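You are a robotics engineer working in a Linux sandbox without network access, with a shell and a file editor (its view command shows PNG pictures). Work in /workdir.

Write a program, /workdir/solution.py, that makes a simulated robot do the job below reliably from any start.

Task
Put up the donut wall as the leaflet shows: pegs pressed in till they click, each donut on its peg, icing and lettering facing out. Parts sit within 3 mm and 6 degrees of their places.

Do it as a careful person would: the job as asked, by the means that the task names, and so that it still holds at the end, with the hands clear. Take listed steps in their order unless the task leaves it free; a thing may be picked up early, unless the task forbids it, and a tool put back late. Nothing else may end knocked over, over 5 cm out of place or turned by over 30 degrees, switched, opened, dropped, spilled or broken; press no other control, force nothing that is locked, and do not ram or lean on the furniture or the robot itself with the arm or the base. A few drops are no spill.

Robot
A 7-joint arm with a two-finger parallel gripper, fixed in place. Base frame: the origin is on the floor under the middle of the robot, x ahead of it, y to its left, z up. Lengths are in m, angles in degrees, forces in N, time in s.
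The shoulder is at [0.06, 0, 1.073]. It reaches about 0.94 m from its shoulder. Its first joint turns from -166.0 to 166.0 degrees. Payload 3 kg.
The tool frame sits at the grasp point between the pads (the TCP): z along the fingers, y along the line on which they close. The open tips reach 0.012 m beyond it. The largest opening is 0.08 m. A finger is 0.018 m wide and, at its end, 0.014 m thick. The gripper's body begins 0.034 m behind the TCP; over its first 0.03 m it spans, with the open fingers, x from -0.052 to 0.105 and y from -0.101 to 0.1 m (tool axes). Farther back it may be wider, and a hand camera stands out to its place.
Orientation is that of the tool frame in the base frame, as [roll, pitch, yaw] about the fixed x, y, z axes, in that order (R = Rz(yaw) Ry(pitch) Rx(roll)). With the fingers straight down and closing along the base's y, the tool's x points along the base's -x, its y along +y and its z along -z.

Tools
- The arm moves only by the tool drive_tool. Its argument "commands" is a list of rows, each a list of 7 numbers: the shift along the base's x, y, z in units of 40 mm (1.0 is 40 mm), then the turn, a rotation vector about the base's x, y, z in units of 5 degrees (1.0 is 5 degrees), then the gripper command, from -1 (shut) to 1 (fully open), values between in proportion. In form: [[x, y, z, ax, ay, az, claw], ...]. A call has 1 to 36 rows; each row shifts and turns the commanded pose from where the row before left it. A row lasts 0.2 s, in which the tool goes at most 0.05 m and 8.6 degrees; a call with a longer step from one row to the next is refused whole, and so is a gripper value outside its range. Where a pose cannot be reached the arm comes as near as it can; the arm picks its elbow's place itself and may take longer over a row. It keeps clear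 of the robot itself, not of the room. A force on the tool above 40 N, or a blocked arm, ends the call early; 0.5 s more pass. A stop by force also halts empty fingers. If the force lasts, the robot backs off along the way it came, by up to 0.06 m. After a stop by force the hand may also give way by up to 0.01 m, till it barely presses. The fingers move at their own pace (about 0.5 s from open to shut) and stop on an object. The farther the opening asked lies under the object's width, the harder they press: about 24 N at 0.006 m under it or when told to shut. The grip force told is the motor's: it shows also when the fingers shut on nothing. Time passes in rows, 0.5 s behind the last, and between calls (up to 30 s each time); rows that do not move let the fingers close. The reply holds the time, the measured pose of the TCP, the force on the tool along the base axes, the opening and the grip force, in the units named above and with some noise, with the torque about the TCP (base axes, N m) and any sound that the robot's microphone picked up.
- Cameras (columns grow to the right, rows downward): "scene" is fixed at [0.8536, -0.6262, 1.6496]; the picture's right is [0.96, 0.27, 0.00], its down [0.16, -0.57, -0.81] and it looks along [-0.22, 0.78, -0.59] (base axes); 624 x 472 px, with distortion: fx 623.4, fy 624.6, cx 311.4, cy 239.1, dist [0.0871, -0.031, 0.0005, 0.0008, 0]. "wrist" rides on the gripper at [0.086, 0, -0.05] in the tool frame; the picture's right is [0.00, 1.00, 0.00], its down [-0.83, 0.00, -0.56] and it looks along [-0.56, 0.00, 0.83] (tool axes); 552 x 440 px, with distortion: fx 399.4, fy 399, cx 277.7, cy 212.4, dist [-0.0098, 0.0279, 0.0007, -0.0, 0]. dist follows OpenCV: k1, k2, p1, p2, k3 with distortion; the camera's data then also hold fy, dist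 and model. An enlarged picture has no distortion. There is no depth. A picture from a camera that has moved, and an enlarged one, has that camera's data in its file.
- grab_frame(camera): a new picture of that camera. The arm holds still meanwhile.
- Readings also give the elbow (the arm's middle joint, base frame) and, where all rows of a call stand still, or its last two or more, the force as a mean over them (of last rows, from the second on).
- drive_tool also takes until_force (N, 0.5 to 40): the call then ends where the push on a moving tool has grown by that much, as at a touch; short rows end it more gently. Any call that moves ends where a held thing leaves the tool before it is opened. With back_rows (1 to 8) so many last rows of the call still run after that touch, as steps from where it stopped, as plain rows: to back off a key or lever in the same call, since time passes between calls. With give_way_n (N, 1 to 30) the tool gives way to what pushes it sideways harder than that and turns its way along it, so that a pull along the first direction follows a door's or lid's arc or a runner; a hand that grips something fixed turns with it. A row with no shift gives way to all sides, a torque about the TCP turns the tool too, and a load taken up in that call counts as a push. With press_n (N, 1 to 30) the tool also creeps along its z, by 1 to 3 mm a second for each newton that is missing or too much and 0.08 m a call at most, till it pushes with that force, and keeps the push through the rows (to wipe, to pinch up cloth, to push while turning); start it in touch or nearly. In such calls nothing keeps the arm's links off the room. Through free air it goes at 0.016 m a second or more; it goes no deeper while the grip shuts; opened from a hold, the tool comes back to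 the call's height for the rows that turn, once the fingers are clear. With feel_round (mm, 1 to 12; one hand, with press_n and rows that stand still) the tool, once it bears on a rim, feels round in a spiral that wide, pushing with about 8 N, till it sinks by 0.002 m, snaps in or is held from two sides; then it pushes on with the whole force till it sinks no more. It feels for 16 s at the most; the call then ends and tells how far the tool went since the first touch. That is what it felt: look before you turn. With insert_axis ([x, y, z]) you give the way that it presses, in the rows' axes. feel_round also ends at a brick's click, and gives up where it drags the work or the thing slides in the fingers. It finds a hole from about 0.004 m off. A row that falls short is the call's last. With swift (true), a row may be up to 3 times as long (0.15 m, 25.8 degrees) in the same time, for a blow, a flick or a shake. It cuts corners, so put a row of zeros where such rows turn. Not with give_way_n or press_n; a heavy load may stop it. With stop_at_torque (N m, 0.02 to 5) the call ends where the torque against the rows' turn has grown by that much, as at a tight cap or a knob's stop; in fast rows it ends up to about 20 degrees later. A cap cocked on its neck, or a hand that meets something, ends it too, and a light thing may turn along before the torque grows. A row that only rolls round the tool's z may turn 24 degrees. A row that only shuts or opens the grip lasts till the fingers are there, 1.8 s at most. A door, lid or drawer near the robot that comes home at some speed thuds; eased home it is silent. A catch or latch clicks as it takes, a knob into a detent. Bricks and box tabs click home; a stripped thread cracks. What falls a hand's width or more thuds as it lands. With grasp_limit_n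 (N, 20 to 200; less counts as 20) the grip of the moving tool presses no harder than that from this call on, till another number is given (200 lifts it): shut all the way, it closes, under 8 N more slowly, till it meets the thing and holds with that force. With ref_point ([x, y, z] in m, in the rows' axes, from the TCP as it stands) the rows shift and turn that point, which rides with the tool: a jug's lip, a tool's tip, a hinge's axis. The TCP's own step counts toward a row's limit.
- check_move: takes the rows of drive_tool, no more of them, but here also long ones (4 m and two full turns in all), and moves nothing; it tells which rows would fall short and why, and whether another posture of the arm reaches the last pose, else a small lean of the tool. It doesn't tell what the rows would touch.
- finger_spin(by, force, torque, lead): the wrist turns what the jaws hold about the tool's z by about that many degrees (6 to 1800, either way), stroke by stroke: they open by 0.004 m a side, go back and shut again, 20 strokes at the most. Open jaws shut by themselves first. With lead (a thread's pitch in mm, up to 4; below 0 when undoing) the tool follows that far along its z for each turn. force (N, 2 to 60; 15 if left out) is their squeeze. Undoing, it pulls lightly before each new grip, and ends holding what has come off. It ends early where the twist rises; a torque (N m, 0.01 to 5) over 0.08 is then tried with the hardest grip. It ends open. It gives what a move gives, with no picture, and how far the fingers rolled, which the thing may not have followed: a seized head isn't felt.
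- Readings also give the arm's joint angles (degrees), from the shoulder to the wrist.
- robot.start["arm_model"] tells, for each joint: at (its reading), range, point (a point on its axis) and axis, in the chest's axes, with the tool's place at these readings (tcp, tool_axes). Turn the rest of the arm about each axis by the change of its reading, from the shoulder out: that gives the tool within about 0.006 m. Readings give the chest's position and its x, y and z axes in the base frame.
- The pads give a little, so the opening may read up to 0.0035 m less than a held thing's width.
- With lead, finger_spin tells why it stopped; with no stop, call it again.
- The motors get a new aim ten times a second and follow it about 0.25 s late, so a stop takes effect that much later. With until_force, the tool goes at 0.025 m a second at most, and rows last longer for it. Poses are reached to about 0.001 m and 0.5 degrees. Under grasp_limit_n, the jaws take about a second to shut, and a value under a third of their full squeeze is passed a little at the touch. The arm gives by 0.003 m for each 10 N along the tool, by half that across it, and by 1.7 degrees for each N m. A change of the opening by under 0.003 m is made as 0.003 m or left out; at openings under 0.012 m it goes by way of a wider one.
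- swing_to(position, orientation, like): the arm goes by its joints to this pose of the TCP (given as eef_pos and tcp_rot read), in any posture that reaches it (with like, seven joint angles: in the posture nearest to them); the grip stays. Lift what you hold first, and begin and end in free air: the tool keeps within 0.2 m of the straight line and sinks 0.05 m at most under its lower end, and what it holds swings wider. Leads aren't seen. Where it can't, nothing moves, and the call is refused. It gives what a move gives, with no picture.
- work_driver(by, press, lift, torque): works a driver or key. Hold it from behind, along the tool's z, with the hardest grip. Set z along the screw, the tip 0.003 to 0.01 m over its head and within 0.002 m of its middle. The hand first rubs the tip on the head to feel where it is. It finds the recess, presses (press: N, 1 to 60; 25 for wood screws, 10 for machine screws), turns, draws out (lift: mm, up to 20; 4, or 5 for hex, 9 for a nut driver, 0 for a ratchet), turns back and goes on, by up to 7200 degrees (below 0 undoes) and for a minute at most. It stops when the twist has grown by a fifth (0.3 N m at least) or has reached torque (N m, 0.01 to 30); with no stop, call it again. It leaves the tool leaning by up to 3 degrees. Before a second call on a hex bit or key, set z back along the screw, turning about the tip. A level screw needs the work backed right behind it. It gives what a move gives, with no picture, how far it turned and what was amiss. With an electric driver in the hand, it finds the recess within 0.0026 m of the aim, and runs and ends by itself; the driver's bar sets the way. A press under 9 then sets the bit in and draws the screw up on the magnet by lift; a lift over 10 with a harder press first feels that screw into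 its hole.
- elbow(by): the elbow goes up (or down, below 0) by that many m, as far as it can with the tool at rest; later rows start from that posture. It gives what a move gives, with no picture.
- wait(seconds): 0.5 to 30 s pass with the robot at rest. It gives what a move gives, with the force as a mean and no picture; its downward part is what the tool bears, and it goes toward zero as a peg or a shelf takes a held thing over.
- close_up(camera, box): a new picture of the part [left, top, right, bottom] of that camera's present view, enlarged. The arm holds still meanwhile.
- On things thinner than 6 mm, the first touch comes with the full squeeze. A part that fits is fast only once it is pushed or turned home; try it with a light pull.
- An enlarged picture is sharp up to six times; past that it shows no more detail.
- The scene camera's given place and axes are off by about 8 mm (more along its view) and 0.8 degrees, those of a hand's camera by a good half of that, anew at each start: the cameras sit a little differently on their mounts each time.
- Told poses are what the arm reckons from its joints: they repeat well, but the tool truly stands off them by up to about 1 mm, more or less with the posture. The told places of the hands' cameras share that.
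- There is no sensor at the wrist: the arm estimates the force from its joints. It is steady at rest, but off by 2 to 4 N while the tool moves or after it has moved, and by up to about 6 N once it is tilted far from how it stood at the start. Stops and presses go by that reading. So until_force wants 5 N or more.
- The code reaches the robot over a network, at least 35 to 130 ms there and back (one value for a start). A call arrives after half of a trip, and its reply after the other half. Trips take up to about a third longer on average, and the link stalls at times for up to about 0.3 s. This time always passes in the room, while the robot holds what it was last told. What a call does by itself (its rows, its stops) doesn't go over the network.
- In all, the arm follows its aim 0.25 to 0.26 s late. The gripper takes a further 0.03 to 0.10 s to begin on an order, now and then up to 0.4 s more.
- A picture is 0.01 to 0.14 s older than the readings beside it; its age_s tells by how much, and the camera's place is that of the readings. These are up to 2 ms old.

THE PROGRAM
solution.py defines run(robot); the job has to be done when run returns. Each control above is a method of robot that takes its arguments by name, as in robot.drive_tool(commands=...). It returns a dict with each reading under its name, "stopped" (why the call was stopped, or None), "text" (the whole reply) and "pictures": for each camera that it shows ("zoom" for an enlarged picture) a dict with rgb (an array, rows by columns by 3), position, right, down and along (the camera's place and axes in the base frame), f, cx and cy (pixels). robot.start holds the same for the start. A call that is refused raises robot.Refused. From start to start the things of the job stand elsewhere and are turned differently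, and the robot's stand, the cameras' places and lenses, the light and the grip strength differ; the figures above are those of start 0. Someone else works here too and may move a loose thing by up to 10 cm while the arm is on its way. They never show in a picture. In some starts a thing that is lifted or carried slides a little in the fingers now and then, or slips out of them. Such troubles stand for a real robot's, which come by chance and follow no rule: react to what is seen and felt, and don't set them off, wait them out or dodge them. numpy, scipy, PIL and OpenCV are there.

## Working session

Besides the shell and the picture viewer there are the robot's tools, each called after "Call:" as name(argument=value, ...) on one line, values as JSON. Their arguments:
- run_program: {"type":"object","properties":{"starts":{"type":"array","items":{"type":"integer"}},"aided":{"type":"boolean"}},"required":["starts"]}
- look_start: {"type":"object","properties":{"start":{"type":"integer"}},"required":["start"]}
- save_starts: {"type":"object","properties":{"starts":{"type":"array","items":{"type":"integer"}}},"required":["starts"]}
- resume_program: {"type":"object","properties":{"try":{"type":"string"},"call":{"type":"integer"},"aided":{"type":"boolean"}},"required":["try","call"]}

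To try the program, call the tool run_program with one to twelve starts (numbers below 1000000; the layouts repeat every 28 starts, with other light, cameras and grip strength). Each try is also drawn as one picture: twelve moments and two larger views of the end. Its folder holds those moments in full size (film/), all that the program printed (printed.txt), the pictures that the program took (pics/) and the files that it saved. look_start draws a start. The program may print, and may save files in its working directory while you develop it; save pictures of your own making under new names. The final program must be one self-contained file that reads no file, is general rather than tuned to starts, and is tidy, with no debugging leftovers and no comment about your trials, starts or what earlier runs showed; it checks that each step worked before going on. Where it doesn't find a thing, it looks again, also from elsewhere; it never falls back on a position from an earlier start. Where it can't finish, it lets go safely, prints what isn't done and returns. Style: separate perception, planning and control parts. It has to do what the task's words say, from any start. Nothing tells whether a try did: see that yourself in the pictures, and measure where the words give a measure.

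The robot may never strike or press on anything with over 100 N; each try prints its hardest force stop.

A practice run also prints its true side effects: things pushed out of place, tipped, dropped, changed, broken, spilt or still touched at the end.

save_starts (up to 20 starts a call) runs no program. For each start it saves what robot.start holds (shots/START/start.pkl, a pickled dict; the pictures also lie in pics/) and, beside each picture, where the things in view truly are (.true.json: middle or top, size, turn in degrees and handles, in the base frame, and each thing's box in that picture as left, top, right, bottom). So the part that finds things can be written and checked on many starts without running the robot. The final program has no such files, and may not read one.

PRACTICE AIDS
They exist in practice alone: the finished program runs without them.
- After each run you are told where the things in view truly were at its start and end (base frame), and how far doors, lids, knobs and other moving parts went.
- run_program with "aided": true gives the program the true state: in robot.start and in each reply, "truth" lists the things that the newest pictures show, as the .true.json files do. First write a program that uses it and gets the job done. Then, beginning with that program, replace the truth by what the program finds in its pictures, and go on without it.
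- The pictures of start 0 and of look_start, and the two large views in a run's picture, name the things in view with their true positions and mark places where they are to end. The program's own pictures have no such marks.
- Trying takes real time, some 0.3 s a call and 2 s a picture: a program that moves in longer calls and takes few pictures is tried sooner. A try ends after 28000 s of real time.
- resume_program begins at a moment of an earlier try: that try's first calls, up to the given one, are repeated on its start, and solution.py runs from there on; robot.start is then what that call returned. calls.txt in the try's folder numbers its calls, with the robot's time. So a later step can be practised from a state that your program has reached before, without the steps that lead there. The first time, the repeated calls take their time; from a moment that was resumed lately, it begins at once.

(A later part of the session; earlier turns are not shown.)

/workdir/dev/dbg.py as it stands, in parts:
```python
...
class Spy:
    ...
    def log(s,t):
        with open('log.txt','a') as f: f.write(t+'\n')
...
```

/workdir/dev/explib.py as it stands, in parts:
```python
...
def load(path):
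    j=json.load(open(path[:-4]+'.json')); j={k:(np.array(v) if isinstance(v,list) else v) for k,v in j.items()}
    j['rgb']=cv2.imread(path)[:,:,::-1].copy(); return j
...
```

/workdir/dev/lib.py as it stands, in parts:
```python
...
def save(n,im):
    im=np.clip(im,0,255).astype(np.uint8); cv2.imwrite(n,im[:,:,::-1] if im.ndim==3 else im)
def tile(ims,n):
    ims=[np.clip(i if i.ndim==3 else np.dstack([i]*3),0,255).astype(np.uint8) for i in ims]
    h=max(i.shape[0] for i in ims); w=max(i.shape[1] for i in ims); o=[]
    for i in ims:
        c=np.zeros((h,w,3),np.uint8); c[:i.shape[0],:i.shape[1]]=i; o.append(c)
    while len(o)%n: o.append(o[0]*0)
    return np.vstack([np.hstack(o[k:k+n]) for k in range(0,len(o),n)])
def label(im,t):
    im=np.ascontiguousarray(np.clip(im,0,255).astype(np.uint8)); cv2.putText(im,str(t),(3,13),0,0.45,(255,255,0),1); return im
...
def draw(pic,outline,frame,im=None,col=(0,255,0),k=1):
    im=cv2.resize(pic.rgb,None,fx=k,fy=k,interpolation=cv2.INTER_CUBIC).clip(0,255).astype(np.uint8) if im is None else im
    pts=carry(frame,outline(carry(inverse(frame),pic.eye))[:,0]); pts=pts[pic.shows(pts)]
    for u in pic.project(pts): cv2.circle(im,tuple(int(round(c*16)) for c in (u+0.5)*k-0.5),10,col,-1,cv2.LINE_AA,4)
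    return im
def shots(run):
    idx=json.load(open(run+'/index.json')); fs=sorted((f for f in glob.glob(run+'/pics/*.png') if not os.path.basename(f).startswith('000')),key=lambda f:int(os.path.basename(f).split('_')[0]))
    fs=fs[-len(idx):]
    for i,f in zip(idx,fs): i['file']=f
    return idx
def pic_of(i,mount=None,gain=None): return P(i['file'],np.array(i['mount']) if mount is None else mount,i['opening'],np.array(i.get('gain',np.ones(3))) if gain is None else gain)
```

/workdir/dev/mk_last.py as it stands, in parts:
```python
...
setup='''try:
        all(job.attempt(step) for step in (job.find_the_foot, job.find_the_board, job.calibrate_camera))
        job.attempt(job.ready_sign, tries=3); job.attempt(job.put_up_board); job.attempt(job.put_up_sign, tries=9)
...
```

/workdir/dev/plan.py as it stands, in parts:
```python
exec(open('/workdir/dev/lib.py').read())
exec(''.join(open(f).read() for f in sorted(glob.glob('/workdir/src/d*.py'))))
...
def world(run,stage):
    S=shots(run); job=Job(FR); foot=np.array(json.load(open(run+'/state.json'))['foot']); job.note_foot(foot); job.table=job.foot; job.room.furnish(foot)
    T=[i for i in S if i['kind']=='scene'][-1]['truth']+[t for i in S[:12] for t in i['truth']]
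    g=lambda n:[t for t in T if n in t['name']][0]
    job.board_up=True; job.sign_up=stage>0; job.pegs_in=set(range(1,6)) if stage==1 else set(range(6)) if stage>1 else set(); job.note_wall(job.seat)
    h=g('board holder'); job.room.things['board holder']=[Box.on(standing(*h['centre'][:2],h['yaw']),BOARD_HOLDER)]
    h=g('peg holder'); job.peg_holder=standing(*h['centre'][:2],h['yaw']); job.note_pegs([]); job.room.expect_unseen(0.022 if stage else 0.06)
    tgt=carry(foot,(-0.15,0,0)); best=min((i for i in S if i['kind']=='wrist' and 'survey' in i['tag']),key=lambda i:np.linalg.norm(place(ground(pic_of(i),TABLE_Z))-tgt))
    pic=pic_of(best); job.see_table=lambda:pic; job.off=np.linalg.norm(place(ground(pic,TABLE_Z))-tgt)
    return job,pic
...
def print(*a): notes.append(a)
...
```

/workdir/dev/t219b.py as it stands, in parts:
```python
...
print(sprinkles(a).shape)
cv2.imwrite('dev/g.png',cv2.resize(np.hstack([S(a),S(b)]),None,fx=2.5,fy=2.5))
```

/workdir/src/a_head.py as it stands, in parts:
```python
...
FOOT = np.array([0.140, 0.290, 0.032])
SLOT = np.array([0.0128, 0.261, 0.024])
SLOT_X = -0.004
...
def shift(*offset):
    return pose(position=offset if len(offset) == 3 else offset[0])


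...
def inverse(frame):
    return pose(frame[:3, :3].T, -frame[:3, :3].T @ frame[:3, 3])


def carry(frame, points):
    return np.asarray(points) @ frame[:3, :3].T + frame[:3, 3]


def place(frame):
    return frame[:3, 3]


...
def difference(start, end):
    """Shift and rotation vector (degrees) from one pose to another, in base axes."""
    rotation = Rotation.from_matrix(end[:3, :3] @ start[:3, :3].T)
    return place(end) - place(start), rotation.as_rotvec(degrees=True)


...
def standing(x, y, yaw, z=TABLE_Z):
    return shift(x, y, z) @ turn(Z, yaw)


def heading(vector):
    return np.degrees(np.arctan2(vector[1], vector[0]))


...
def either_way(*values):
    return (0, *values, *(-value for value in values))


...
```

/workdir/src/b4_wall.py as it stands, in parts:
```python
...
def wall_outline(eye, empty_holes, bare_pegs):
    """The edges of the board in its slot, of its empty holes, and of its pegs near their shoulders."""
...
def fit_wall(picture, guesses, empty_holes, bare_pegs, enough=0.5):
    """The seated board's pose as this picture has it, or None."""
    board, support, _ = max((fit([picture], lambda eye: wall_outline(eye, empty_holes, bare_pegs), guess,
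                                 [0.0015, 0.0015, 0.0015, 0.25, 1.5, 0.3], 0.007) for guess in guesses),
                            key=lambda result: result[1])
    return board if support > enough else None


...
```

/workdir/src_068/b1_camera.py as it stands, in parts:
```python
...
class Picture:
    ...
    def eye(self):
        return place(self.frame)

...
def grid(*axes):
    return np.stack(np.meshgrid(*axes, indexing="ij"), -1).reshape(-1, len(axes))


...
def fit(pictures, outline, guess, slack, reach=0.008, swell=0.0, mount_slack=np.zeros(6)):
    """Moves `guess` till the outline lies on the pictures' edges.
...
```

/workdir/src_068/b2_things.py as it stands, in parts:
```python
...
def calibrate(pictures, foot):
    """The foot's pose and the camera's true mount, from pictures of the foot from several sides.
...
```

```bash
cd /workdir && sed -n 1,323p src/b1_camera.py
```

```text
# ------------------------------------------------------------------------------------------------
# Perception: pictures and the fitting of outlines
# ------------------------------------------------------------------------------------------------
CAMERA = pose(np.c_[[0, 1, 0], [-0.8270, 0, -0.5622], [-0.5622, 0, 0.8270]], [0.086, 0, -0.05])
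LIGHT, WARM, GOLD = np.eye(3)
HUES = np.float32([[100, -100, 0], [-100, 200, -100]])


def tones(rgb):
    """Brightness, and two hues that shadows leave alone: red over green, and yellow beyond that."""
    return 0.5 * rgb.mean(-1), *np.moveaxis(np.log(rgb + 6) @ HUES.T, -1, 0)


class Box:
    """A box of the given size round the origin of a pose."""

    def __init__(self, frame, size):
        self.frame, self.half = frame, np.asarray(size, float) / 2

    @classmethod
    def between(cls, frame, low, high):
        low, high = np.minimum(low, high), np.maximum(low, high)
        return cls(frame @ shift((low + high) / 2), high - low)

    @classmethod
    def on(cls, frame, size):
        """The box that stands on the origin of the pose."""
        return cls(frame @ shift(0, 0, size[2] / 2), size)

    def moved(self, frame):
        return Box(frame @ self.frame, 2 * self.half)

    def grown(self, margin):
        return Box(self.frame, 2 * (self.half + margin))

    def filled(self, spacing):
        """Points throughout the box."""
        return carry(self.frame, grid(*[np.linspace(-half, half, 2 + int(2 * half / spacing)) for half in self.half]))

    def holds(self, point, margin=0.0):
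        return bool((np.abs(carry(inverse(self.frame), point)) < self.half + margin).all())

    def hides(self, eye, points):
        start = carry(inverse(self.frame), eye)
        way = carry(inverse(self.frame), points) - start
        way = np.where(np.abs(way) < 1e-9, 1e-9, way)
        first, second = (-self.half - start) / way, (self.half - start) / way
        enter, leave = np.minimum(first, second).max(-1), np.maximum(first, second).min(-1)
        return (enter < leave) & (enter < 1) & (leave > 0)


def finger_boxes(opening):
    """The two fingers in the tool frame."""
    steps = [(0.0105, 0.0145, -0.010, 0.012), (0.0105, 0.021, -0.022, -0.010), (0.012, 0.027, -0.036, -0.022)]
    return [Box.between(np.eye(4), (-x, side * opening / 2, back), (x, side * (opening / 2 + y), front))
            for side in (-1, 1) for x, y, back, front in steps]


def board_boxes(board):
    return [Box.on(board, BOARD), Box.on(board @ shift(0, 0, BOARD[2]), TAB)]


def peg_box(peg):
    return Box.between(peg, (-PEG_RADIUS, -PEG_RADIUS, -PEG_TENON), (PEG_RADIUS, PEG_RADIUS, PEG_BODY))


def donut_boxes(donut):
    """Three boxes that together are about the donut's size."""
    return [Box(donut @ turn(Z, angle), (2 * DONUT_RADIUS, 1.15 * DONUT_RADIUS, DONUT_HEIGHT))
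            for angle in (0, 60, 120)]


class Picture:
    """A picture of the hand's camera.

    `mount` is how the camera truly sits off its told place, and `gain` undoes its colour cast.
    """

    def __init__(self, shot, mount, gain, opening):
        self.raw = np.asarray(shot["rgb"], np.float32)
        self.rgb = self.raw * np.float32(gain)
        self.size = np.array(self.raw.shape[1::-1])
        u, _, v = np.linalg.svd(np.c_[shot["right"], shot["down"], shot["along"]])
        self.told = pose(u @ v, shot["position"])
        self.tool = self.told @ inverse(CAMERA)
        self.mount, self.opening = mount, opening
        self.focal = np.array([shot["f"], shot.get("fy", shot["f"])])
        self.centre = np.array([shot["cx"], shot["cy"]])
        self.lens = np.asarray(shot.get("dist", np.zeros(5)), float)
        self.screens = [box.moved(self.tool).grown(0.0015) for box in finger_boxes(opening)]

    @property
    def frame(self):
        return self.told @ self.mount

    @property
    def eye(self):
        return place(self.frame)

    def behind(self, boxes, margin=0.002):
        """The same picture, in which these boxes count as hiding the view too."""
        other = copy.copy(self)
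        other.screens = self.screens + [box.grown(margin) for box in boxes]
        return other

    def _distort(self, flat):
        k1, k2, p1, p2, k3 = self.lens
        x, y = flat[..., 0], flat[..., 1]
        r2 = np.minimum(x * x + y * y, 2.0)
        gain = 1 + r2 * (k1 + r2 * (k2 + r2 * k3))
        return np.stack([x * gain + 2 * p1 * x * y + p2 * (r2 + 2 * x * x),
                         y * gain + 2 * p2 * x * y + p1 * (r2 + 2 * y * y)], -1)

    def project(self, points, remount=np.eye(4)):
        seen = carry(inverse(self.frame @ remount), points)
        flat = np.clip(seen[..., :2] / np.maximum(seen[..., 2:], 1e-4), -5, 5)
        return self._distort(flat) * self.focal + self.centre

    def rays(self, pixels):
        flat = target = (np.asarray(pixels, float) - self.centre) / self.focal
        for _ in range(4):
            flat = flat + target - self._distort(flat)
        return unit(np.concatenate([flat, np.ones_like(flat[..., :1])], -1)) @ self.frame[:3, :3].T

    def at_height(self, pixels, z):
        rays = self.rays(pixels)
        return self.eye + rays * (z - self.eye[2]) / np.minimum(rays[..., 2:], -1e-3)

    def shows(self, points, rim=3):
        pixels = self.project(points)
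        shown = ((pixels > rim) & (pixels < self.size - 1 - rim)).all(-1)
        for box in self.screens:
            shown &= ~box.hides(self.eye, points)
        return shown

    def looks_down_on(self, points):
        return unit(self.eye - points)[..., 2] > 0.53

    def sample(self, pixels, image=None):
        pixels = np.asarray(pixels, np.float32)
        grid = pixels.reshape(pixels.shape[0], -1, 2)
        values = cv2.remap(self.rgb if image is None else image, grid, None, cv2.INTER_LINEAR,
                           borderMode=cv2.BORDER_REPLICATE)
        return values.reshape(pixels.shape[:-1] + values.shape[2:])

    def tones_at(self, points):
        """Brightness and the two hues at those of the points that the picture shows."""
        points = np.reshape(points, (-1, 3))
        return tones(self.sample(self.project(points), cv2.GaussianBlur(self.rgb, (0, 0), 0.7))[self.shows(points)])

    def scale(self, point):
        """Pixels to the metre at this point."""
        return self.focal[0] / max(carry(inverse(self.frame), point)[2], 0.02)


class Plan:
    """A picture redrawn on the xy plane of a pose: rows run along its x, columns along its y."""

    def __init__(self, picture, frame, radius, cell):
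        self.frame, self.cell, self.middle = frame, cell, int(radius / cell)
        ticks = np.arange(-self.middle, self.middle + 1) * cell
        points = carry(frame, np.stack(np.meshgrid(ticks, ticks, [0.0], indexing="ij"), -1)[:, :, 0])
        pixels, blur = picture.project(points), max(0.4 * cell * picture.scale(place(frame)), 0.6)
        self.light, self.warm, self.gold = tones(picture.sample(pixels, cv2.GaussianBlur(picture.rgb, (0, 0), blur)))
        self.glare = picture.sample(pixels, picture.raw).max(-1) > 250
        self.points, self.shown = points, picture.shows(points)

    def search(self, layers, score, step):
        """The best score and pose of a pattern that repeats after half a turn.

        `score` gets a function mean(layer, x, y) over the ranges x and y of the pattern; the last
        layer is the share that the picture shows.
        """
        stack = np.dstack([layer * self.shown for layer in layers] + [self.shown]).astype(np.float32)
        size, pad, best = stack.shape[0], int(0.2 / self.cell), (-np.inf, None)
        for angle in np.arange(0, 180, step):
            spin = cv2.getRotationMatrix2D((self.middle, self.middle), -angle, 1)
            sums = cv2.integral(np.pad(cv2.warpAffine(stack, spin, (size, size)), ((pad, pad), (pad, pad), (0, 0))),
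                                sdepth=cv2.CV_32F).transpose(2, 0, 1).copy()

            def mean(layer, x, y):
                r0, c0 = (int(round(pad + 0.5 + low / self.cell)) for low in (min(x), min(y)))
                r1, c1 = (int(round(pad + 0.5 + high / self.cell)) for high in (max(x), max(y)))
                corner = [sums[layer, r:r + size, c:c + size] for r in (r0, r1) for c in (c0, c1)]
                return (corner[0] - corner[1] - corner[2] + corner[3]) / ((r1 - r0) * (c1 - c0))

            scores = score(mean)
            row, column = np.unravel_index(np.argmax(scores), scores.shape)
            if scores[row, column] > best[0]:
                offset = shift((row - self.middle) * self.cell, (column - self.middle) * self.cell, 0)
                best = scores[row, column], self.frame @ turn(Z, angle) @ offset
        return best


def edge(start, end, inward, tint=None, spacing=0.006):
    """Sample points of a straight edge. Inward of it lies more of the colour `tint`; None: any change."""
    start, end = np.asarray(start, float), np.asarray(end, float)
    count = max(2, int(np.linalg.norm(end - start) / spacing))
    points = start + np.outer((np.arange(count) + 1) / (count + 1), end - start)
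    return curve(points, end - start, inward, tint)


def curve(points, tangents, inward, tint=None):
    parts = [points, unit(np.asarray(tangents, float)), inward, np.zeros(3) if tint is None else tint]
    return np.stack(np.broadcast_arrays(*parts), 1)


def part_outline(outline, frame, eye):
    """The edge samples of a part that has this pose in the thing."""
    samples = outline(carry(inverse(frame), eye))
    samples[:, :3] = samples[:, :3] @ frame[:3, :3].T
    samples[:, 0] += place(frame)
    return samples


def polygon(corners, tint=None, spacing=0.006):
    corners = np.asarray(corners, float)
    ends = np.roll(corners, -1, 0)
    return np.concatenate([edge(a, b, unit(corners.mean(0) - (a + b) / 2), tint, spacing)
                           for a, b in zip(corners, ends)])


def rectangle(size, z, x=0.0):
    return [(x + i * size[0] / 2, j * size[1] / 2, z) for i, j in ((-1, -1), (1, -1), (1, 1), (-1, 1))]


def grid(*axes):
    return np.stack(np.meshgrid(*axes, indexing="ij"), -1).reshape(-1, len(axes))


def box_outline(size, eye, tint, spacing=0.004):
    """The silhouette of a box that stands on the origin."""
    half, middle, edges = size / 2, Z * size[2] / 2, []
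    for (i, j), a, b in itertools.product(itertools.permutations(range(3), 2), (-1, 1), (-1, 1)):
        if a * (eye - middle)[i] > half[i] and b * (eye - middle)[j] <= half[j]:
            first, second, third = np.eye(3)[[i, j, 3 - i - j]]
            centre = middle + (a * first + b * second) * half
            edges.append(edge(centre - third * half, centre + third * half, -a * first - b * second, tint, spacing))
    return np.concatenate(edges)


def trace(picture, samples, frame, reach):
    """Finds each sample's edge within `reach` of where it should be.

    Gives the samples in view, where their edges lie in the picture, the normals and the contrast.
    """
    samples = samples[picture.shows(carry(frame, samples[:, 0]), rim=5)]
    if not len(samples):
        return np.zeros((0, 3)), np.zeros((0, 2)), np.zeros((0, 2)), np.zeros(0)
    points, tangents, inward, tint = samples.transpose(1, 0, 2)
    pixels = picture.project(carry(frame, points))
    along = unit(picture.project(carry(frame, points + 1e-4 * tangents)) - pixels)
    normal = along[:, ::-1] * (1, -1)
    normal *= np.sign(((picture.project(carry(frame, points + 1e-4 * inward)) - pixels) * normal).sum(1))[:, None]
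    span = max(2.0, max(reach, 0.0012) * picture.scale(carry(frame, points.mean(0))))
    offsets = np.arange(-int(2 * span) - 6, int(2 * span) + 7) / 2
    grid = (pixels[:, None, None] + offsets[:, None, None] * normal[:, None, None]
            + np.arange(-2, 3)[:, None] * along[:, None, None])
    profile = picture.sample(grid).mean(2)
    slope = 2 * ndimage.gaussian_filter1d(profile, 1.6, axis=1, order=1, mode="nearest")
    level = 6 + ndimage.gaussian_filter1d(profile, 8, axis=1, mode="nearest")
    slope = np.dstack([0.5 * slope.mean(-1), slope / level @ HUES.T])
    contrast = np.where(tint.any(1)[:, None], np.einsum("nkc,nc->nk", slope, tint), np.linalg.norm(slope, axis=2))
    peak = (contrast >= np.roll(contrast, 1, 1)) & (contrast >= np.roll(contrast, -1, 1)) & (np.abs(offsets) <= span)
    index = np.argmax(np.where(peak, contrast * np.exp(-0.7 * (offsets / span) ** 2), -1), 1).clip(1, len(offsets) - 2)
    rows = np.arange(len(index))
    before, top, after = (contrast[rows, index + k] for k in (-1, 0, 1))
    offset = offsets[index] + np.clip(0.25 * (after - before) / np.maximum(2 * top - before - after, 1e-6), -0.5, 0.5)
    return points, pixels + offset[:, None] * normal, normal, np.where(peak[rows, index], np.maximum(top, 0), 0)


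def settle(residuals, step, slack, weight, spread, rounds=4):
    """Robust least squares in which each unknown is also drawn to zero according to its slack."""
    free = np.flatnonzero(slack)
    for _ in range(rounds):
        misses = residuals(step)
        slopes = np.stack([(residuals(step + 1e-3 * slack * (np.arange(len(step)) == k)) - misses) / 1e-3
                           for k in free], 1)
        weighted = slopes.T * weight / (spread ** 2 + misses ** 2)
        step = step.copy()
        step[free] -= slack[free] * np.linalg.solve(weighted @ slopes + np.eye(len(free)),
                                                    weighted @ misses + step[free] / slack[free])
    return step


def fit(pictures, outline, guess, slack, reach=0.008, swell=0.0, mount_slack=np.zeros(6)):
    """Moves `guess` till the outline lies on the pictures' edges.

    `outline` gives the edge samples seen from an eye in the thing's frame. `slack` tells how far
    the pose may be off along and about its own axes, and `swell` by how many pixels blur may make
    the thing look larger or smaller. Returns the pose, the share of the outline that was found,
    and the change of the camera's mount.
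    """
    slack, step, support = np.r_[slack, mount_slack, swell], np.zeros(13), 0.0
    mounts = [picture.mount for picture in pictures]
    for span in reach * np.array([1, 0.7, 0.45, 0.25, 0.12, 0.06]):
        frame, marks = guess @ nudge(step[:6]), []
        for picture, mount in zip(pictures, mounts):
            picture.mount = mount @ nudge(step[6:12])
            marks.append(trace(picture, outline(carry(inverse(frame), picture.eye)), frame, span))
            picture.mount = mount

        def residuals(trial):
            moved, remount = guess @ nudge(trial[:6]), nudge(trial[6:12])
            misses = [((picture.project(carry(moved, points), remount) - found) * normal).sum(1)
                      for picture, (points, found, normal, _) in zip(pictures, marks)]
            return trial[12] + np.concatenate(misses)

        contrast = np.concatenate([mark[3] for mark in marks])
        if len(contrast) < 8:
            return guess, 0.0, np.eye(4)
        weight = contrast ** 2 / (contrast ** 2 + 2.0 ** 2)
        scale = pictures[0].scale(place(frame))
        step = settle(residuals, step, slack, weight, max(0.4, 0.2 * span * scale))
        support = np.mean((np.abs(residuals(step)) < max(1.0, 0.0006 * scale)) & (contrast > 1.0))
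    return guess @ nudge(step[:6]), support, nudge(step[6:12])


def ground(picture, z):
    """The level pose at this height in the middle of the picture."""
    return shift(picture.at_height(picture.centre, z))
```

```bash
cd /workdir && cat > dev/cal1.py <<'E'
exec(open('/workdir/dev/lib.py').read())
run=sys.argv[1]; S=shots(run); C=[i for i in S if i['tag']=='calibrate_camera'][-5:]
after=S[S.index(C[-1])+1]; foot=np.array(json.load(open(run+'/state.json'))['foot']); mount=np.array(after['mount'])
print('mount',difference(np.eye(4),mount)); t=[t for t in C[0]['truth'] if 'marble' in t['name']][0]; print(t['centre'],t['yaw'],place(foot),heading(foot[:,0]))
ims=[]
for i in C:
    p=pic_of(i,mount); ims.append(draw(p,foot_outline,foot,k=1))
    print(np.round(difference(foot,fit([p],foot_outline,foot,[0.02,0.02,0.02,1,1,3],0.008)[0])[0]*1000,1), round(fit([p],foot_outline,foot,[1e-5]*6,0.002)[1],2), place(p.told).round(3), p.told[:3,2].round(2),p.told[:3,1].round(2))
save('dev/g.png',tile(ims,3))
E
python dev/cal1.py runs/069_start233
```

```text
mount (array([-0.0012,  0.0019,  0.0024]), array([ 0.4408,  0.0609, -0.1251]))
[0.559, 0.537, 0.756] -45.0 [0.5558 0.539  0.74  ] 44.83508288207219
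[-0.3 -0.4 -1.3] 0.83 [0.41  0.395 1.229] [ 0.29  0.29 -0.91] [0.65 0.64 0.41]
[-0.1 -0.2 -2.2] 0.01 [0.442 0.424 1.049] [ 0.35  0.35 -0.87] [0.62 0.61 0.5 ]
[ 0.2 -0.3 -2.8] 0.58 [0.463 0.631 1.019] [ 0.33 -0.33 -0.88] [ 0.62 -0.63  0.47]
[ 0.3 -0.7 -1.9] 0.41 [0.483 0.464 1.054] [ 0.24  0.25 -0.94] [-0.67 -0.66 -0.35]
[ 0.4 -0.1 -1. ] 0.99 [0.648 0.444 1.019] [-0.33  0.34 -0.88] [-0.62  0.63  0.47]
```

View /workdir/dev/g.png

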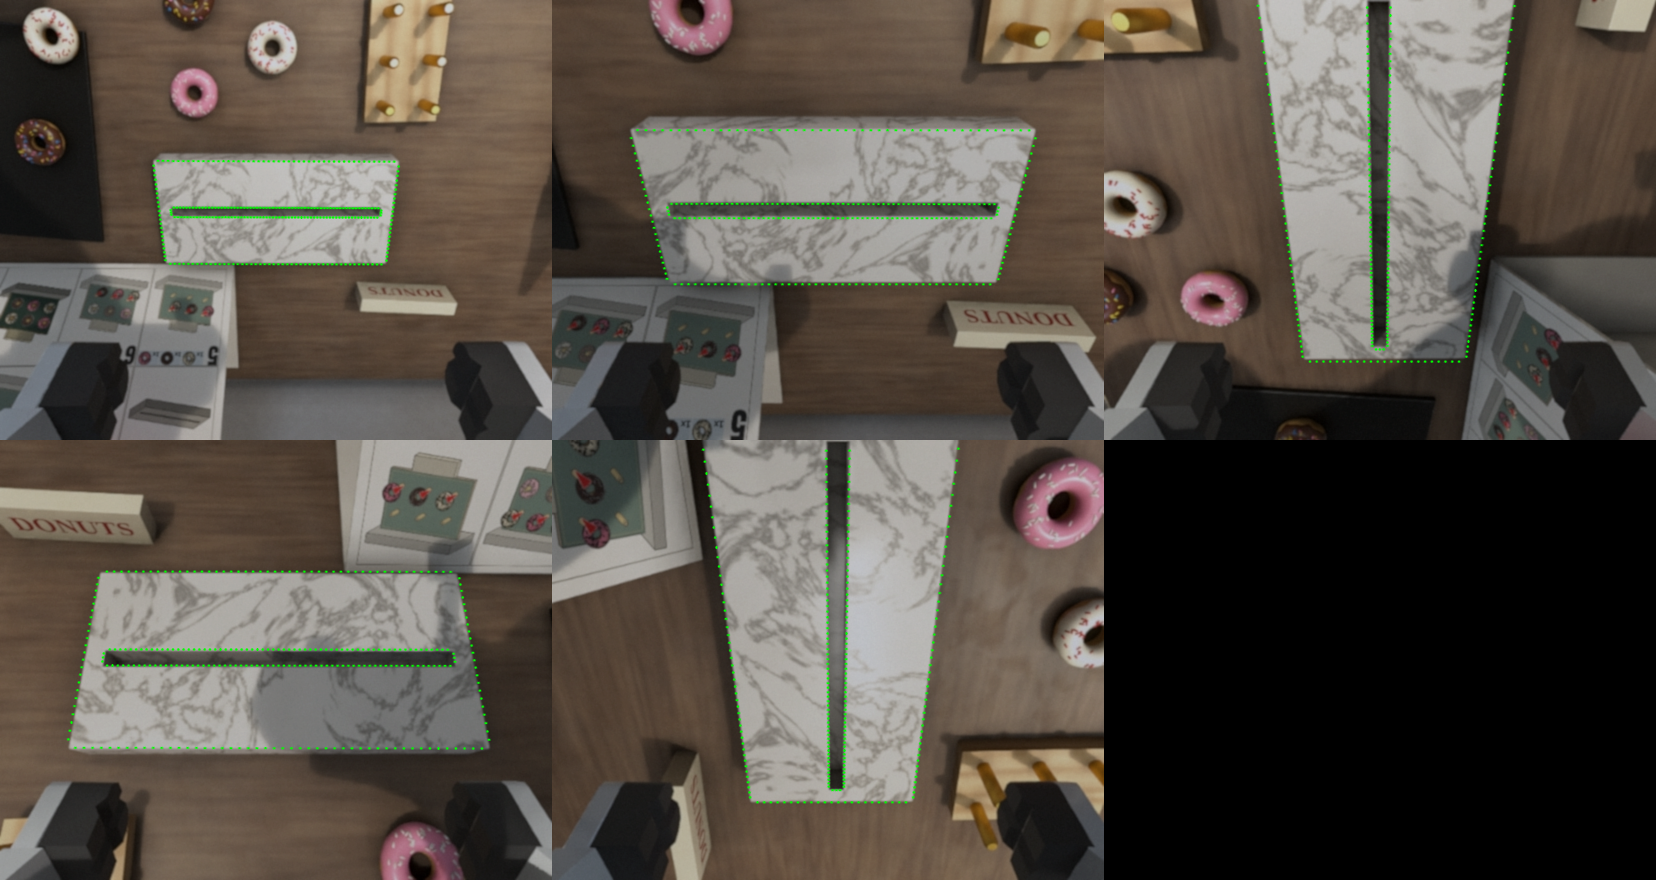

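```bash
cd /workdir && sed -n 1,25p src/b4_wall.py; cat > dev/cal2.py <<'E'
exec(open('/workdir/dev/lib.py').read())
run=sys.argv[1]; S=shots(run); foot=np.array(json.load(open(run+'/state.json'))['foot']); seat=foot@shift(SLOT_X,0,FOOT[2]-SLOT[2])
ims=[]
for k in eval(sys.argv[2]):
    i=S[k]; p=pic_of(i); b=fit_wall(p,[seat],range(6),(),0.0)
    im=draw(p,lambda e:wall_outline(e,range(6),()),seat,col=(255,0,0)); im=draw(p,lambda e:wall_outline(e,range(6),()),b,im)
    ims.append(label(im,k)); print(k,i['tag'][-30:],(place(inverse(seat)@b)*1000).round(1),difference(np.eye(4),inverse(seat)@b)[1].round(1),'cam',carry(inverse(seat),p.eye).round(3),(inverse(seat)@p.frame)[:3,0].round(2),(inverse(seat)@p.frame)[:3,2].round(2))
save('dev/g.png',tile(ims,3))
E
python dev/cal2.py runs/069_start233 '[18,21,23,25,61,78]'
```

```text
# ------------------------------------------------------------------------------------------------
# Perception: the wall as it goes up
# ------------------------------------------------------------------------------------------------
def wall_outline(eye, empty_holes, bare_pegs):
    """The edges of the board in its slot, of its empty holes, and of its pegs near their shoulders."""
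    x, y = -BOARD[0] / 2, BOARD[1] / 2
    parts = [board_outline(eye),
             edge((x - 0.0004, -y, SLOT[2]), (x - 0.0004, y, SLOT[2]), Z, unit(0.15 * GREEN - LIGHT), 0.004)]
    out = np.array([(0, *bearing(angle)[:2]) for angle in np.arange(0, 360, 22.5)])
    parts += [curve((x, *HOLES[index]) + HOLE_RADIUS * out, np.cross(X, out), -out, WARM) for index in empty_holes]
    for index in bare_pegs:
        samples = part_outline(peg_outline, on_wall(np.eye(4), index), eye)
        parts.append(samples[samples[:, 0, 0] > x - 0.012])
    return np.concatenate(parts)


def fit_wall(picture, guesses, empty_holes, bare_pegs, enough=0.5):
    """The seated board's pose as this picture has it, or None."""
    board, support, _ = max((fit([picture], lambda eye: wall_outline(eye, empty_holes, bare_pegs), guess,
                                 [0.0015, 0.0015, 0.0015, 0.25, 1.5, 0.3], 0.007) for guess in guesses),
                            key=lambda result: result[1])
    return board if support > enough else None

18 _peg>find_the_pegs>survey>view [-1.4 -0.4 -2.2] [0.2 0.  0.1] cam [-0.264  0.193  0.45 ] [-0.44  0.9  -0.  ] [ 0.42  0.2  -0.89]
21 press_peg [ 1.3 -3.7 -1.7] [0.5 0.  0.3] cam [-0.15   0.001  0.241] [-0. -1. -0.] [ 0.83 -0.   -0.56]
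23 press_peg [ 2.   1.  -2.5] [-0.1  0.2  0.1] cam [-0.15  -0.084  0.241] [-0. -1. -0.] [ 0.83 -0.   -0.56]
25 press_peg [ 1.7 -3.1 -4.4] [ 0.5 -0.7 -0.3] cam [-0.15   0.087  0.241] [-0.01 -1.   -0.  ] [ 0.83 -0.   -0.55]
61 press_peg [-1.  -4.9 -2.4] [-0.   0.5  0. ] cam [-0.151  0.001  0.164] [-0.01 -1.   -0.  ] [ 0.83 -0.   -0.55]
78 press_peg [-0.3  2.  -4.4] [0.8 1.3 0.5] cam [-0.093 -0.084  0.191] [ 0. -1. -0.] [ 0.31  0.   -0.95]
```

View /workdir/dev/g.png

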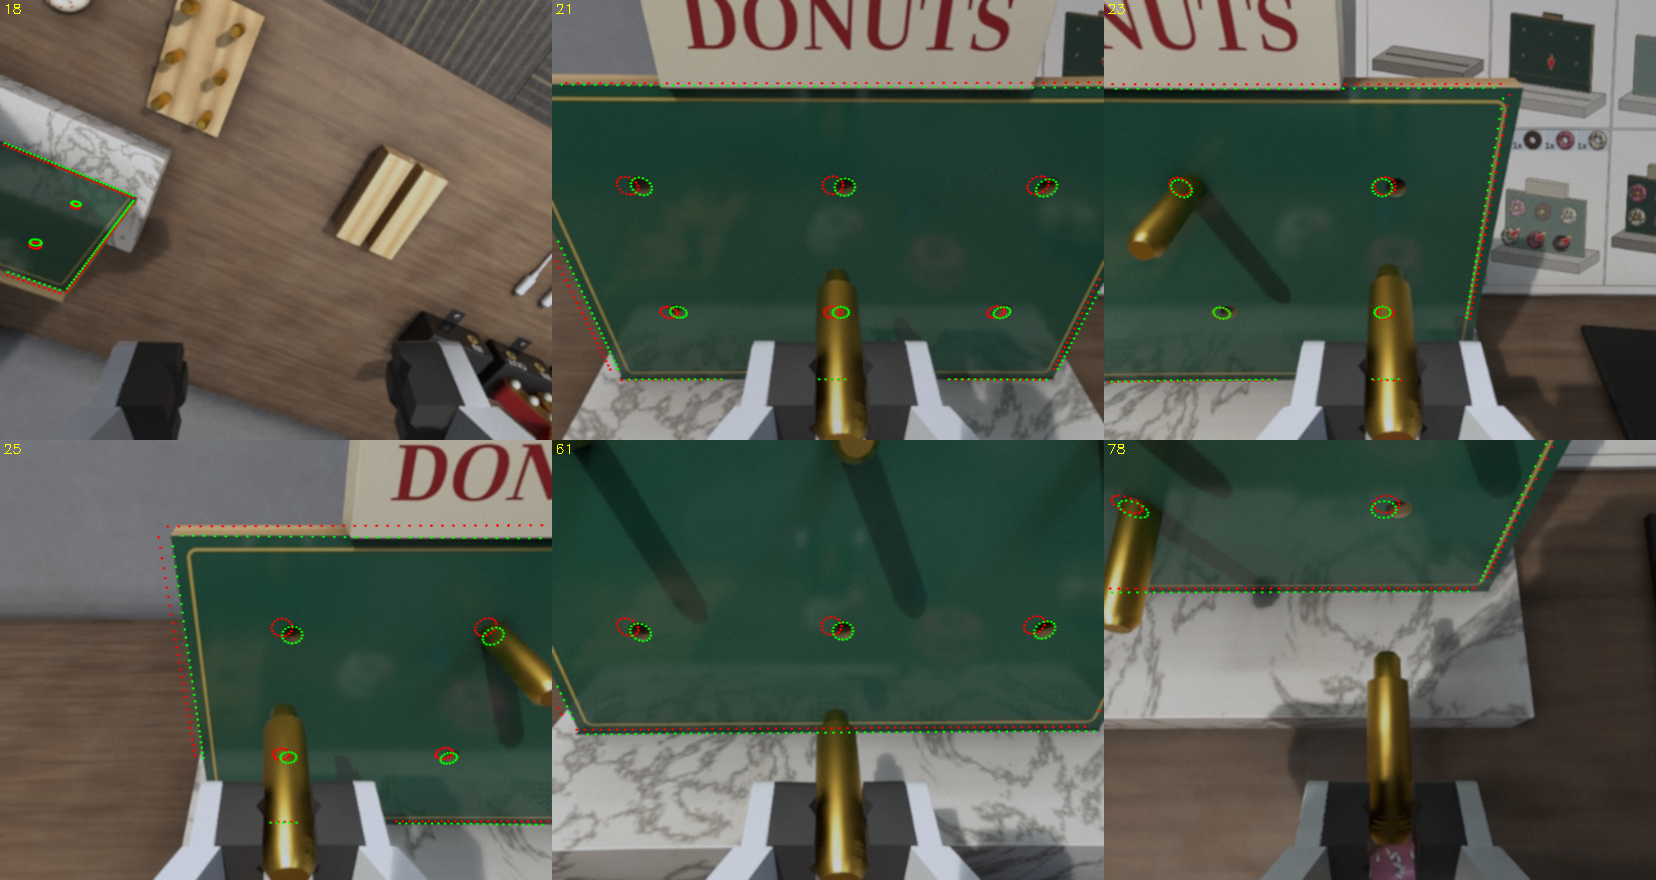

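```bash
cd /workdir && cat > dev/cal3.py <<'E'
import glob,json,re,numpy as np,os
seen=set()
for run in sorted(glob.glob('runs/0*'),reverse=True):
    if not os.path.exists(run+'/state.json') or not os.path.exists(run+'/index.json'): continue
    s=run.split('start')[1]
    if s in seen or int(run[5:8])<17: continue
    try: S=json.load(open(run+'/index.json')); foot=np.array(json.load(open(run+'/state.json'))['foot'])
    except Exception: continue
    C=[i for i in S if i['tag']=='calibrate_camera']
    T=[t for i in C for t in i['truth'] if 'marble' in t['name']]
    W=[list(map(float,re.findall(r'-?[\d.]+',l.split(']')[0]))) for l in open(run+'/log.txt') if l.startswith('## wall')]
    if not T or len(W)<3 or foot.shape!=(4,4): continue
    seen.add(s); W=np.array(W[1:7]); e=(np.array(T[-1]['centre'][:2])-foot[:2,3])@foot[:2,:2]*1000
    print(run[5:],'foot err',e.round(1),'wall y',W[:,1],'z',np.median(W[:,2]).round(1))
E
python dev/cal3.py
```

```text
069_start5 foot err [ 1.1 -1. ] wall y [-3.1 -2.5 -0.3 -0.1 -2.7 -0.7] z 0.0
069_start241 foot err [ 0.2 -0.8] wall y [0.9 0.8 0.8 0.8 0.5 0.6] z -0.4
069_start233 foot err [ 0.9 -3.6] wall y [-3.9 -2.2 -3.9 -4.9  1.4  1.3] z -4.4
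069_start12 foot err [-1.5  0.6] wall y [-0.7 -0.8 -0.5 -0.1  1.2  0.5] z -0.8
049_start228 foot err [0.9 0.7] wall y [-1.2 -1.6 -1.9 -1.5 -1.6 -1.5] z -0.4
049_start227 foot err [-0.9  1.3] wall y [ 0.5  0.1 -0.3 -0.2  0.  -0.6] z -0.4
049_start223 foot err [0.1 0.9] wall y [0.2 0.8 0.1 1.1 1.6 0.1] z -1.8
039_start162 foot err [-0.5  0.3] wall y [ 1.2 -0.2  0.2  1.   1.5  0.6] z 0.0
039_start139 foot err [-1.1 -1. ] wall y [ 1.   0.1 -0.1  0.2  0.4 -0.1] z 0.4
039_start138 foot err [-1.7  0.8] wall y [ 0.3 -0.8 -1.3 -1.4 -1.6  0.3] z 0.6
039_start134 foot err [0.9 0.5] wall y [ 0.7 -0.2 -0.2  0.1  0.7  0.1] z -0.8
039_start132 foot err [1.3 0.3] wall y [1.1 0.6 0.4 0.9 1.3 0.6] z -1.4
039_start131 foot err [-0.2  0.6] wall y [ 0.8  0.4  1.2 -0.5  0.1 -0.7] z -0.2
039_start111 foot err [1.5 0.3] wall y [0.7 0.7 0.3 0.5 1.  0.2] z -0.4
039_start110 foot err [-1.   0.5] wall y [ 0.7  0.3 -0.4 -0.2  0.  -0.6] z 0.3
039_start107 foot err [-0.1 -0. ] wall y [1.7 1.3 0.6 1.6 1.  0.1] z -0.6
039_start106 foot err [ 0.6 -3.3] wall y [ 1.4  1.1 -0.1  0.   1.  -1. ] z 1.8
039_start104 foot err [0.3 0.7] wall y [ 2.2  2.  -0.2  1.5  2.2  1.1] z -0.9
039_start103 foot err [ 1.4 -0.3] wall y [1.5 1.5 1.  1.5 0.7 1.3] z -0.8
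027_start62 foot err [ 1.3 -0.4] wall y [ 1.8  0.8  1.6 -0.5  0.2  0.5] z -0.1
027_start61 foot err [ 0.9 -0.2] wall y [-0.7 -0.9 -2.1 -1.1 -1.3 -2.6] z -0.8
027_start60 foot err [1.2 1.3] wall y [ 0.8  0.3  0.8  0.1  0.5 -0.2] z -0.4
027_start59 foot err [0.6 0.2] wall y [-0.3 -1.1 -1.1 -0.9 -0.5 -1.2] z -0.9
027_start58 foot err [0.8 0.8] wall y [-0.7 -1.1 -1.3 -1.2 -0.9 -1.3] z -0.2
027_start57 foot err [0.8 0.5] wall y [-0.  -0.2 -0.7 -0.1 -0.7 -0.8] z -0.6
027_start56 foot err [-0.  -1.1] wall y [ 1.2  0.7  0.5  0.1  0.8 -0.2] z -0.9
027_start54 foot err [-1.  -0.3] wall y [-0.7 -0.9 -1.7 -0.7 -1.3 -0.6] z -0.6
027_start51 foot err [-0.2 -0.7] wall y [ 0.   0.3 -1.6 -0.9 -0.8 -2.8] z -0.7
027_start46 foot err [-0.  -0.6] wall y [ 1.4  0.7 -0.4 -0.2 -0.1 -0.7] z 0.2
027_start43 foot err [0.8 0.7] wall y [-0.9 -1.2 -1.5 -1.6 -1.9 -1.4] z -0.6
027_start24 foot err [-0.7 -0.3] wall y [ 0.5  0.  -1.  -0.5 -1.   0.3] z -0.5
026_start55 foot err [-1.1  0.6] wall y [ 0.4  0.1 -0.5 -0.5 -0.1 -0.6] z -0.6
026_start50 foot err [ 0.7 -0.3] wall y [-0.6 -0.7 -1.5 -1.3 -0.7 -1.6] z -0.4
026_start49 foot err [-1.  -1.2] wall y [-0.7 -0.2 -0.3 -1.6 -0.8 -0.5] z 0.4
026_start45 foot err [-0.2  0.5] wall y [-0.3 -0.8 -1.1 -0.4 -1.4 -1.4] z -0.1
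026_start40 foot err [0.6 1.8] wall y [-0.4 -0.3 -1.2 -0.7 -0.3 -0.8] z -0.8
026_start27 foot err [-0.8 -0.8] wall y [1.4 1.  0.6 0.9 1.3 0.6] z -0.4
026_start26 foot err [-0.3  0.3] wall y [-1.1 -0.9 -1.3 -1.5 -1.9 -1.4] z -0.2
026_start25 foot err [1.6 2. ] wall y [ 0.6 -0.1 -0.8 -0.7 -0.1  0.3] z -0.2
026_start23 foot err [ 0.8 -0.9] wall y [ 0.7 -0.  -0.7  0.4  0.1 -0.5] z -1.4
025_start53 foot err [ 1.6 -0. ] wall y [ 1.8  1.2 -0.   1.6  0.8  0.9] z -0.5
025_start47 foot err [0.5 0.4] wall y [-0.9 -1.2 -0.8 -1.3 -1.4 -1.5] z -0.6
025_start41 foot err [0.6 0.3] wall y [1.8 1.4 1.5 0.8 1.2 1.1] z -1.0
025_start37 foot err [-0.1  0.2] wall y [-1.1 -1.5 -2.  -1.8 -0.6 -1.6] z -0.0
025_start36 foot err [ 0.  -0.3] wall y [-1.3 -2.5 -2.  -1.5  0.7 -2.2] z -1.1
025_start35 foot err [-0.3  1.2] wall y [-0.7 -0.9 -0.9 -0.5 -1.  -1.4] z -0.9
025_start32 foot err [ 0.5 -0.2] wall y [-1.2 -2.1 -2.5 -1.8 -1.2 -1.6] z -0.2
024_start29 foot err [ 1.4 -0.6] wall y [ 0.1  0.6  0.2 -0.1 -0.1  0.4] z -0.6
023_start48 foot err [0.4 1.1] wall y [-0.9 -0.1 -0.1 -0.2 -0.5 -0.7] z -0.7
023_start39 foot err [ 0.6 -0. ] wall y [0.2 0.4 0.3 0.8 0.2 0.3] z -0.2
019_start33 foot err [0.6 0.8] wall y [0.0009 0.0008] z -0.0
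019_start30 foot err [-1.4  0.7] wall y [0.0014 0.0014] z -0.0
019_start28 foot err [0.1 0.5] wall y [0.0012 0.0002] z 0.0
```

```bash
cd /workdir && cat > dev/cal4.py <<'E'
exec(open('/workdir/dev/lib.py').read())
run=sys.argv[1]; S=shots(run); C=[i for i in S if i['tag']=='calibrate_camera'][-5:]
foot=np.array(json.load(open(run+'/state.json'))['foot']); t=[t for t in C[0]['truth'] if 'marble' in t['name']][0]; true=standing(*t['centre'][:2],t['yaw']+90)
ms=np.array([0.005, 0.005, 0.008, 0.6, 0.6, 0.6]); sh=lambda m:np.r_[difference(np.eye(4),m)[0]*1000,difference(np.eye(4),m)[1]].round(2)
print('used mount',sh(np.array(S[S.index(C[-1])+1]['mount'])))
print('alone, told mount:')
for i in C:
    p=pic_of(i,np.eye(4)); r=max((fit([p],foot_outline,true@shift(o),[0.02,0.02,0.02,1,1,3],0.015,1.0) for o in grid(either_way(0.008),either_way(0.008),[0])),key=lambda r:r[1]); print('  ',sh(inverse(true)@r[0]),round(r[1],2),(inverse(true)@p.frame)[:3,0].round(1),i['n'])
pics=[pic_of(i,np.eye(4)) for i in C]; f,m,s=calibrate(pics,true); print('from truth',sh(inverse(true)@f),sh(m),s)
for slack in ([0.0005,0.0005,0.0005,0,0,.3],[0.01, 0.01, 0.002, 0, 0, 2],[0.01,0.01,0.01,0.5,0.5,2]):
    pics=[pic_of(i,np.eye(4)) for i in C]; f=true; m=np.eye(4)
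    for reach in (0.012,0.005,0.002):
        for p in pics: p.mount=m
        f,s,r=fit(pics,foot_outline,true if slack[0]<0.001 else f,slack,reach,1.0,ms); m=m@r
    print(slack,sh(inverse(true)@f),sh(m),round(s,3))
E
python dev/cal4.py runs/069_start233; python dev/cal4.py runs/069_start241;  grep -n "PIC #[2-6] " -B1 runs/069_start233/log.txt | cut -c1-150; cat runs/069_start233/pics/010_wrist.json
```

```text
used mount [-1.25  1.91  2.42  0.44  0.06 -0.13]
alone, told mount:
   [-0.15  4.28  0.98  0.24 -0.18 -0.17] 0.99 [0. 1. 0.] 7
   [-1.45  4.48 -0.16  0.1  -0.28 -0.26] 1.0 [0. 1. 0.] 9
   [ 0.06  2.61 -1.9   0.05  0.1  -0.27] 1.0 [ 1. -0.  0.] 11
   [-2.46  2.08 -0.21  0.84  0.55 -0.05] 0.97 [-0. -1. -0.] 14
   [-1.62  2.93  0.88  0.73 -0.34 -0.31] 1.0 [-1.  0. -0.] 17
from truth [-0.85  3.65 -2.6   0.    0.   -0.17] [-1.25  1.91  2.42  0.44  0.06 -0.13] 0.9654135338345865
[0.0005, 0.0005, 0.0005, 0, 0, 0.3] [-0.86  3.58 -2.56  0.    0.   -0.08] [-1.24  1.91  2.37  0.44  0.06 -0.2 ] 0.964
[0.01, 0.01, 0.002, 0, 0, 2] [-0.85  3.65 -2.6   0.    0.   -0.16] [-1.25  1.92  2.42  0.44  0.06 -0.13] 0.965
[0.01, 0.01, 0.01, 0.5, 0.5, 2] [-0.93  3.69 -2.54  0.49  0.16 -0.95] [-1.3   1.83  2.63  0.43  0.05  0.77] 0.989
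used mount [ 4.74 -2.97 -0.05  0.39 -0.64  0.17]
alone, told mount:
   [ 5.77  1.56  1.41  0.76 -0.19  0.13] 0.99 [0. 1. 0.] 19
   [ 4.49 -0.02  1.54  0.57 -0.4   0.08] 1.0 [0. 1. 0.] 21
   [-1.43 -3.64  1.07 -0.53 -0.82  0.04] 1.0 [ 1. -0. -0.] 23
   [-5.17  1.54 -2.69 -0.54  0.46 -0.36] 1.0 [-0. -1.  0.] 26
   [1.27 5.99 1.   0.4  0.32 0.01] 0.98 [-1.  0.  0.] 29
from truth [-0.2   0.79 -1.05  0.    0.   -0.4 ] [ 4.74 -2.97 -0.05  0.39 -0.64  0.17] 0.9947683109118086
[0.0005, 0.0005, 0.0005, 0, 0, 0.3] [-0.2   0.77 -1.04  0.    0.   -0.37] [ 4.73 -2.98 -0.06  0.39 -0.64  0.14] 0.995
[0.01, 0.01, 0.002, 0, 0, 2] [-0.2   0.79 -1.05  0.    0.   -0.4 ] [ 4.74 -2.97 -0.05  0.39 -0.64  0.17] 0.995
[0.01, 0.01, 0.01, 0.5, 0.5, 2] [-0.18  0.78 -1.02  0.05 -0.07 -0.48] [ 4.74 -2.98 -0.11  0.39 -0.64  0.26] 0.995
6-6 swing_to  t 8 p [0.4639, 0.4493, 1.1639] F [1.3, -1.7, -0.8] op 0.0800 g 0.0 q [38, 16, 12, 83, -2, 92, 5]  
7:7 PIC #2 calibrate_camera
8-8 swing_to  t 10 p [0.5014, 0.4828, 0.993] F [2.6, -1.9, 0.7] op 0.0800 g 0.1 q [40, 25, 8, 95, -4, 64, 5]  
9:9 PIC #3 calibrate_camera
10-10 swing_to  t 13 p [0.5203, 0.5746, 0.9601] F [2.1, -0.9, 0.2] op 0.0800 g 0.1 q [45, 40, 7, 77, 2, 63, 95]  
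11:11 PIC #4 calibrate_camera
--
13-13 swing_to  t 18 p [0.4766, 0.4585, 0.9551] F [2.1, -0.5, 0.7] op 0.0800 g 0.0 q [2, 21, 43, 121, -150, 14, -42]  
14:14 PIC #5 calibrate_camera
--
16-16 swing_to  t 22 p [0.5926, 0.5015, 0.9601] F [1.9, -1.5, 0.1] op 0.0800 g 0.0 q [11, 51, 50, 76, -45, 73, -69]  
17:17 PIC #6 calibrate_camera
{"position": [0.4423, 0.4245, 1.0489], "right": [-0.7038, 0.7104, 0.0005], "down": [0.6158, 0.6097, 0.4991], "along": [0.3543, 0.3515, -0.8666], "f": 399.4, "cx": 277.7, "cy": 212.4, "fy": 399.0, "dist": [-0.0098, 0.0279, 0.0007, -0.0, 0], "model": "radial", "age_s": 0.037}
```

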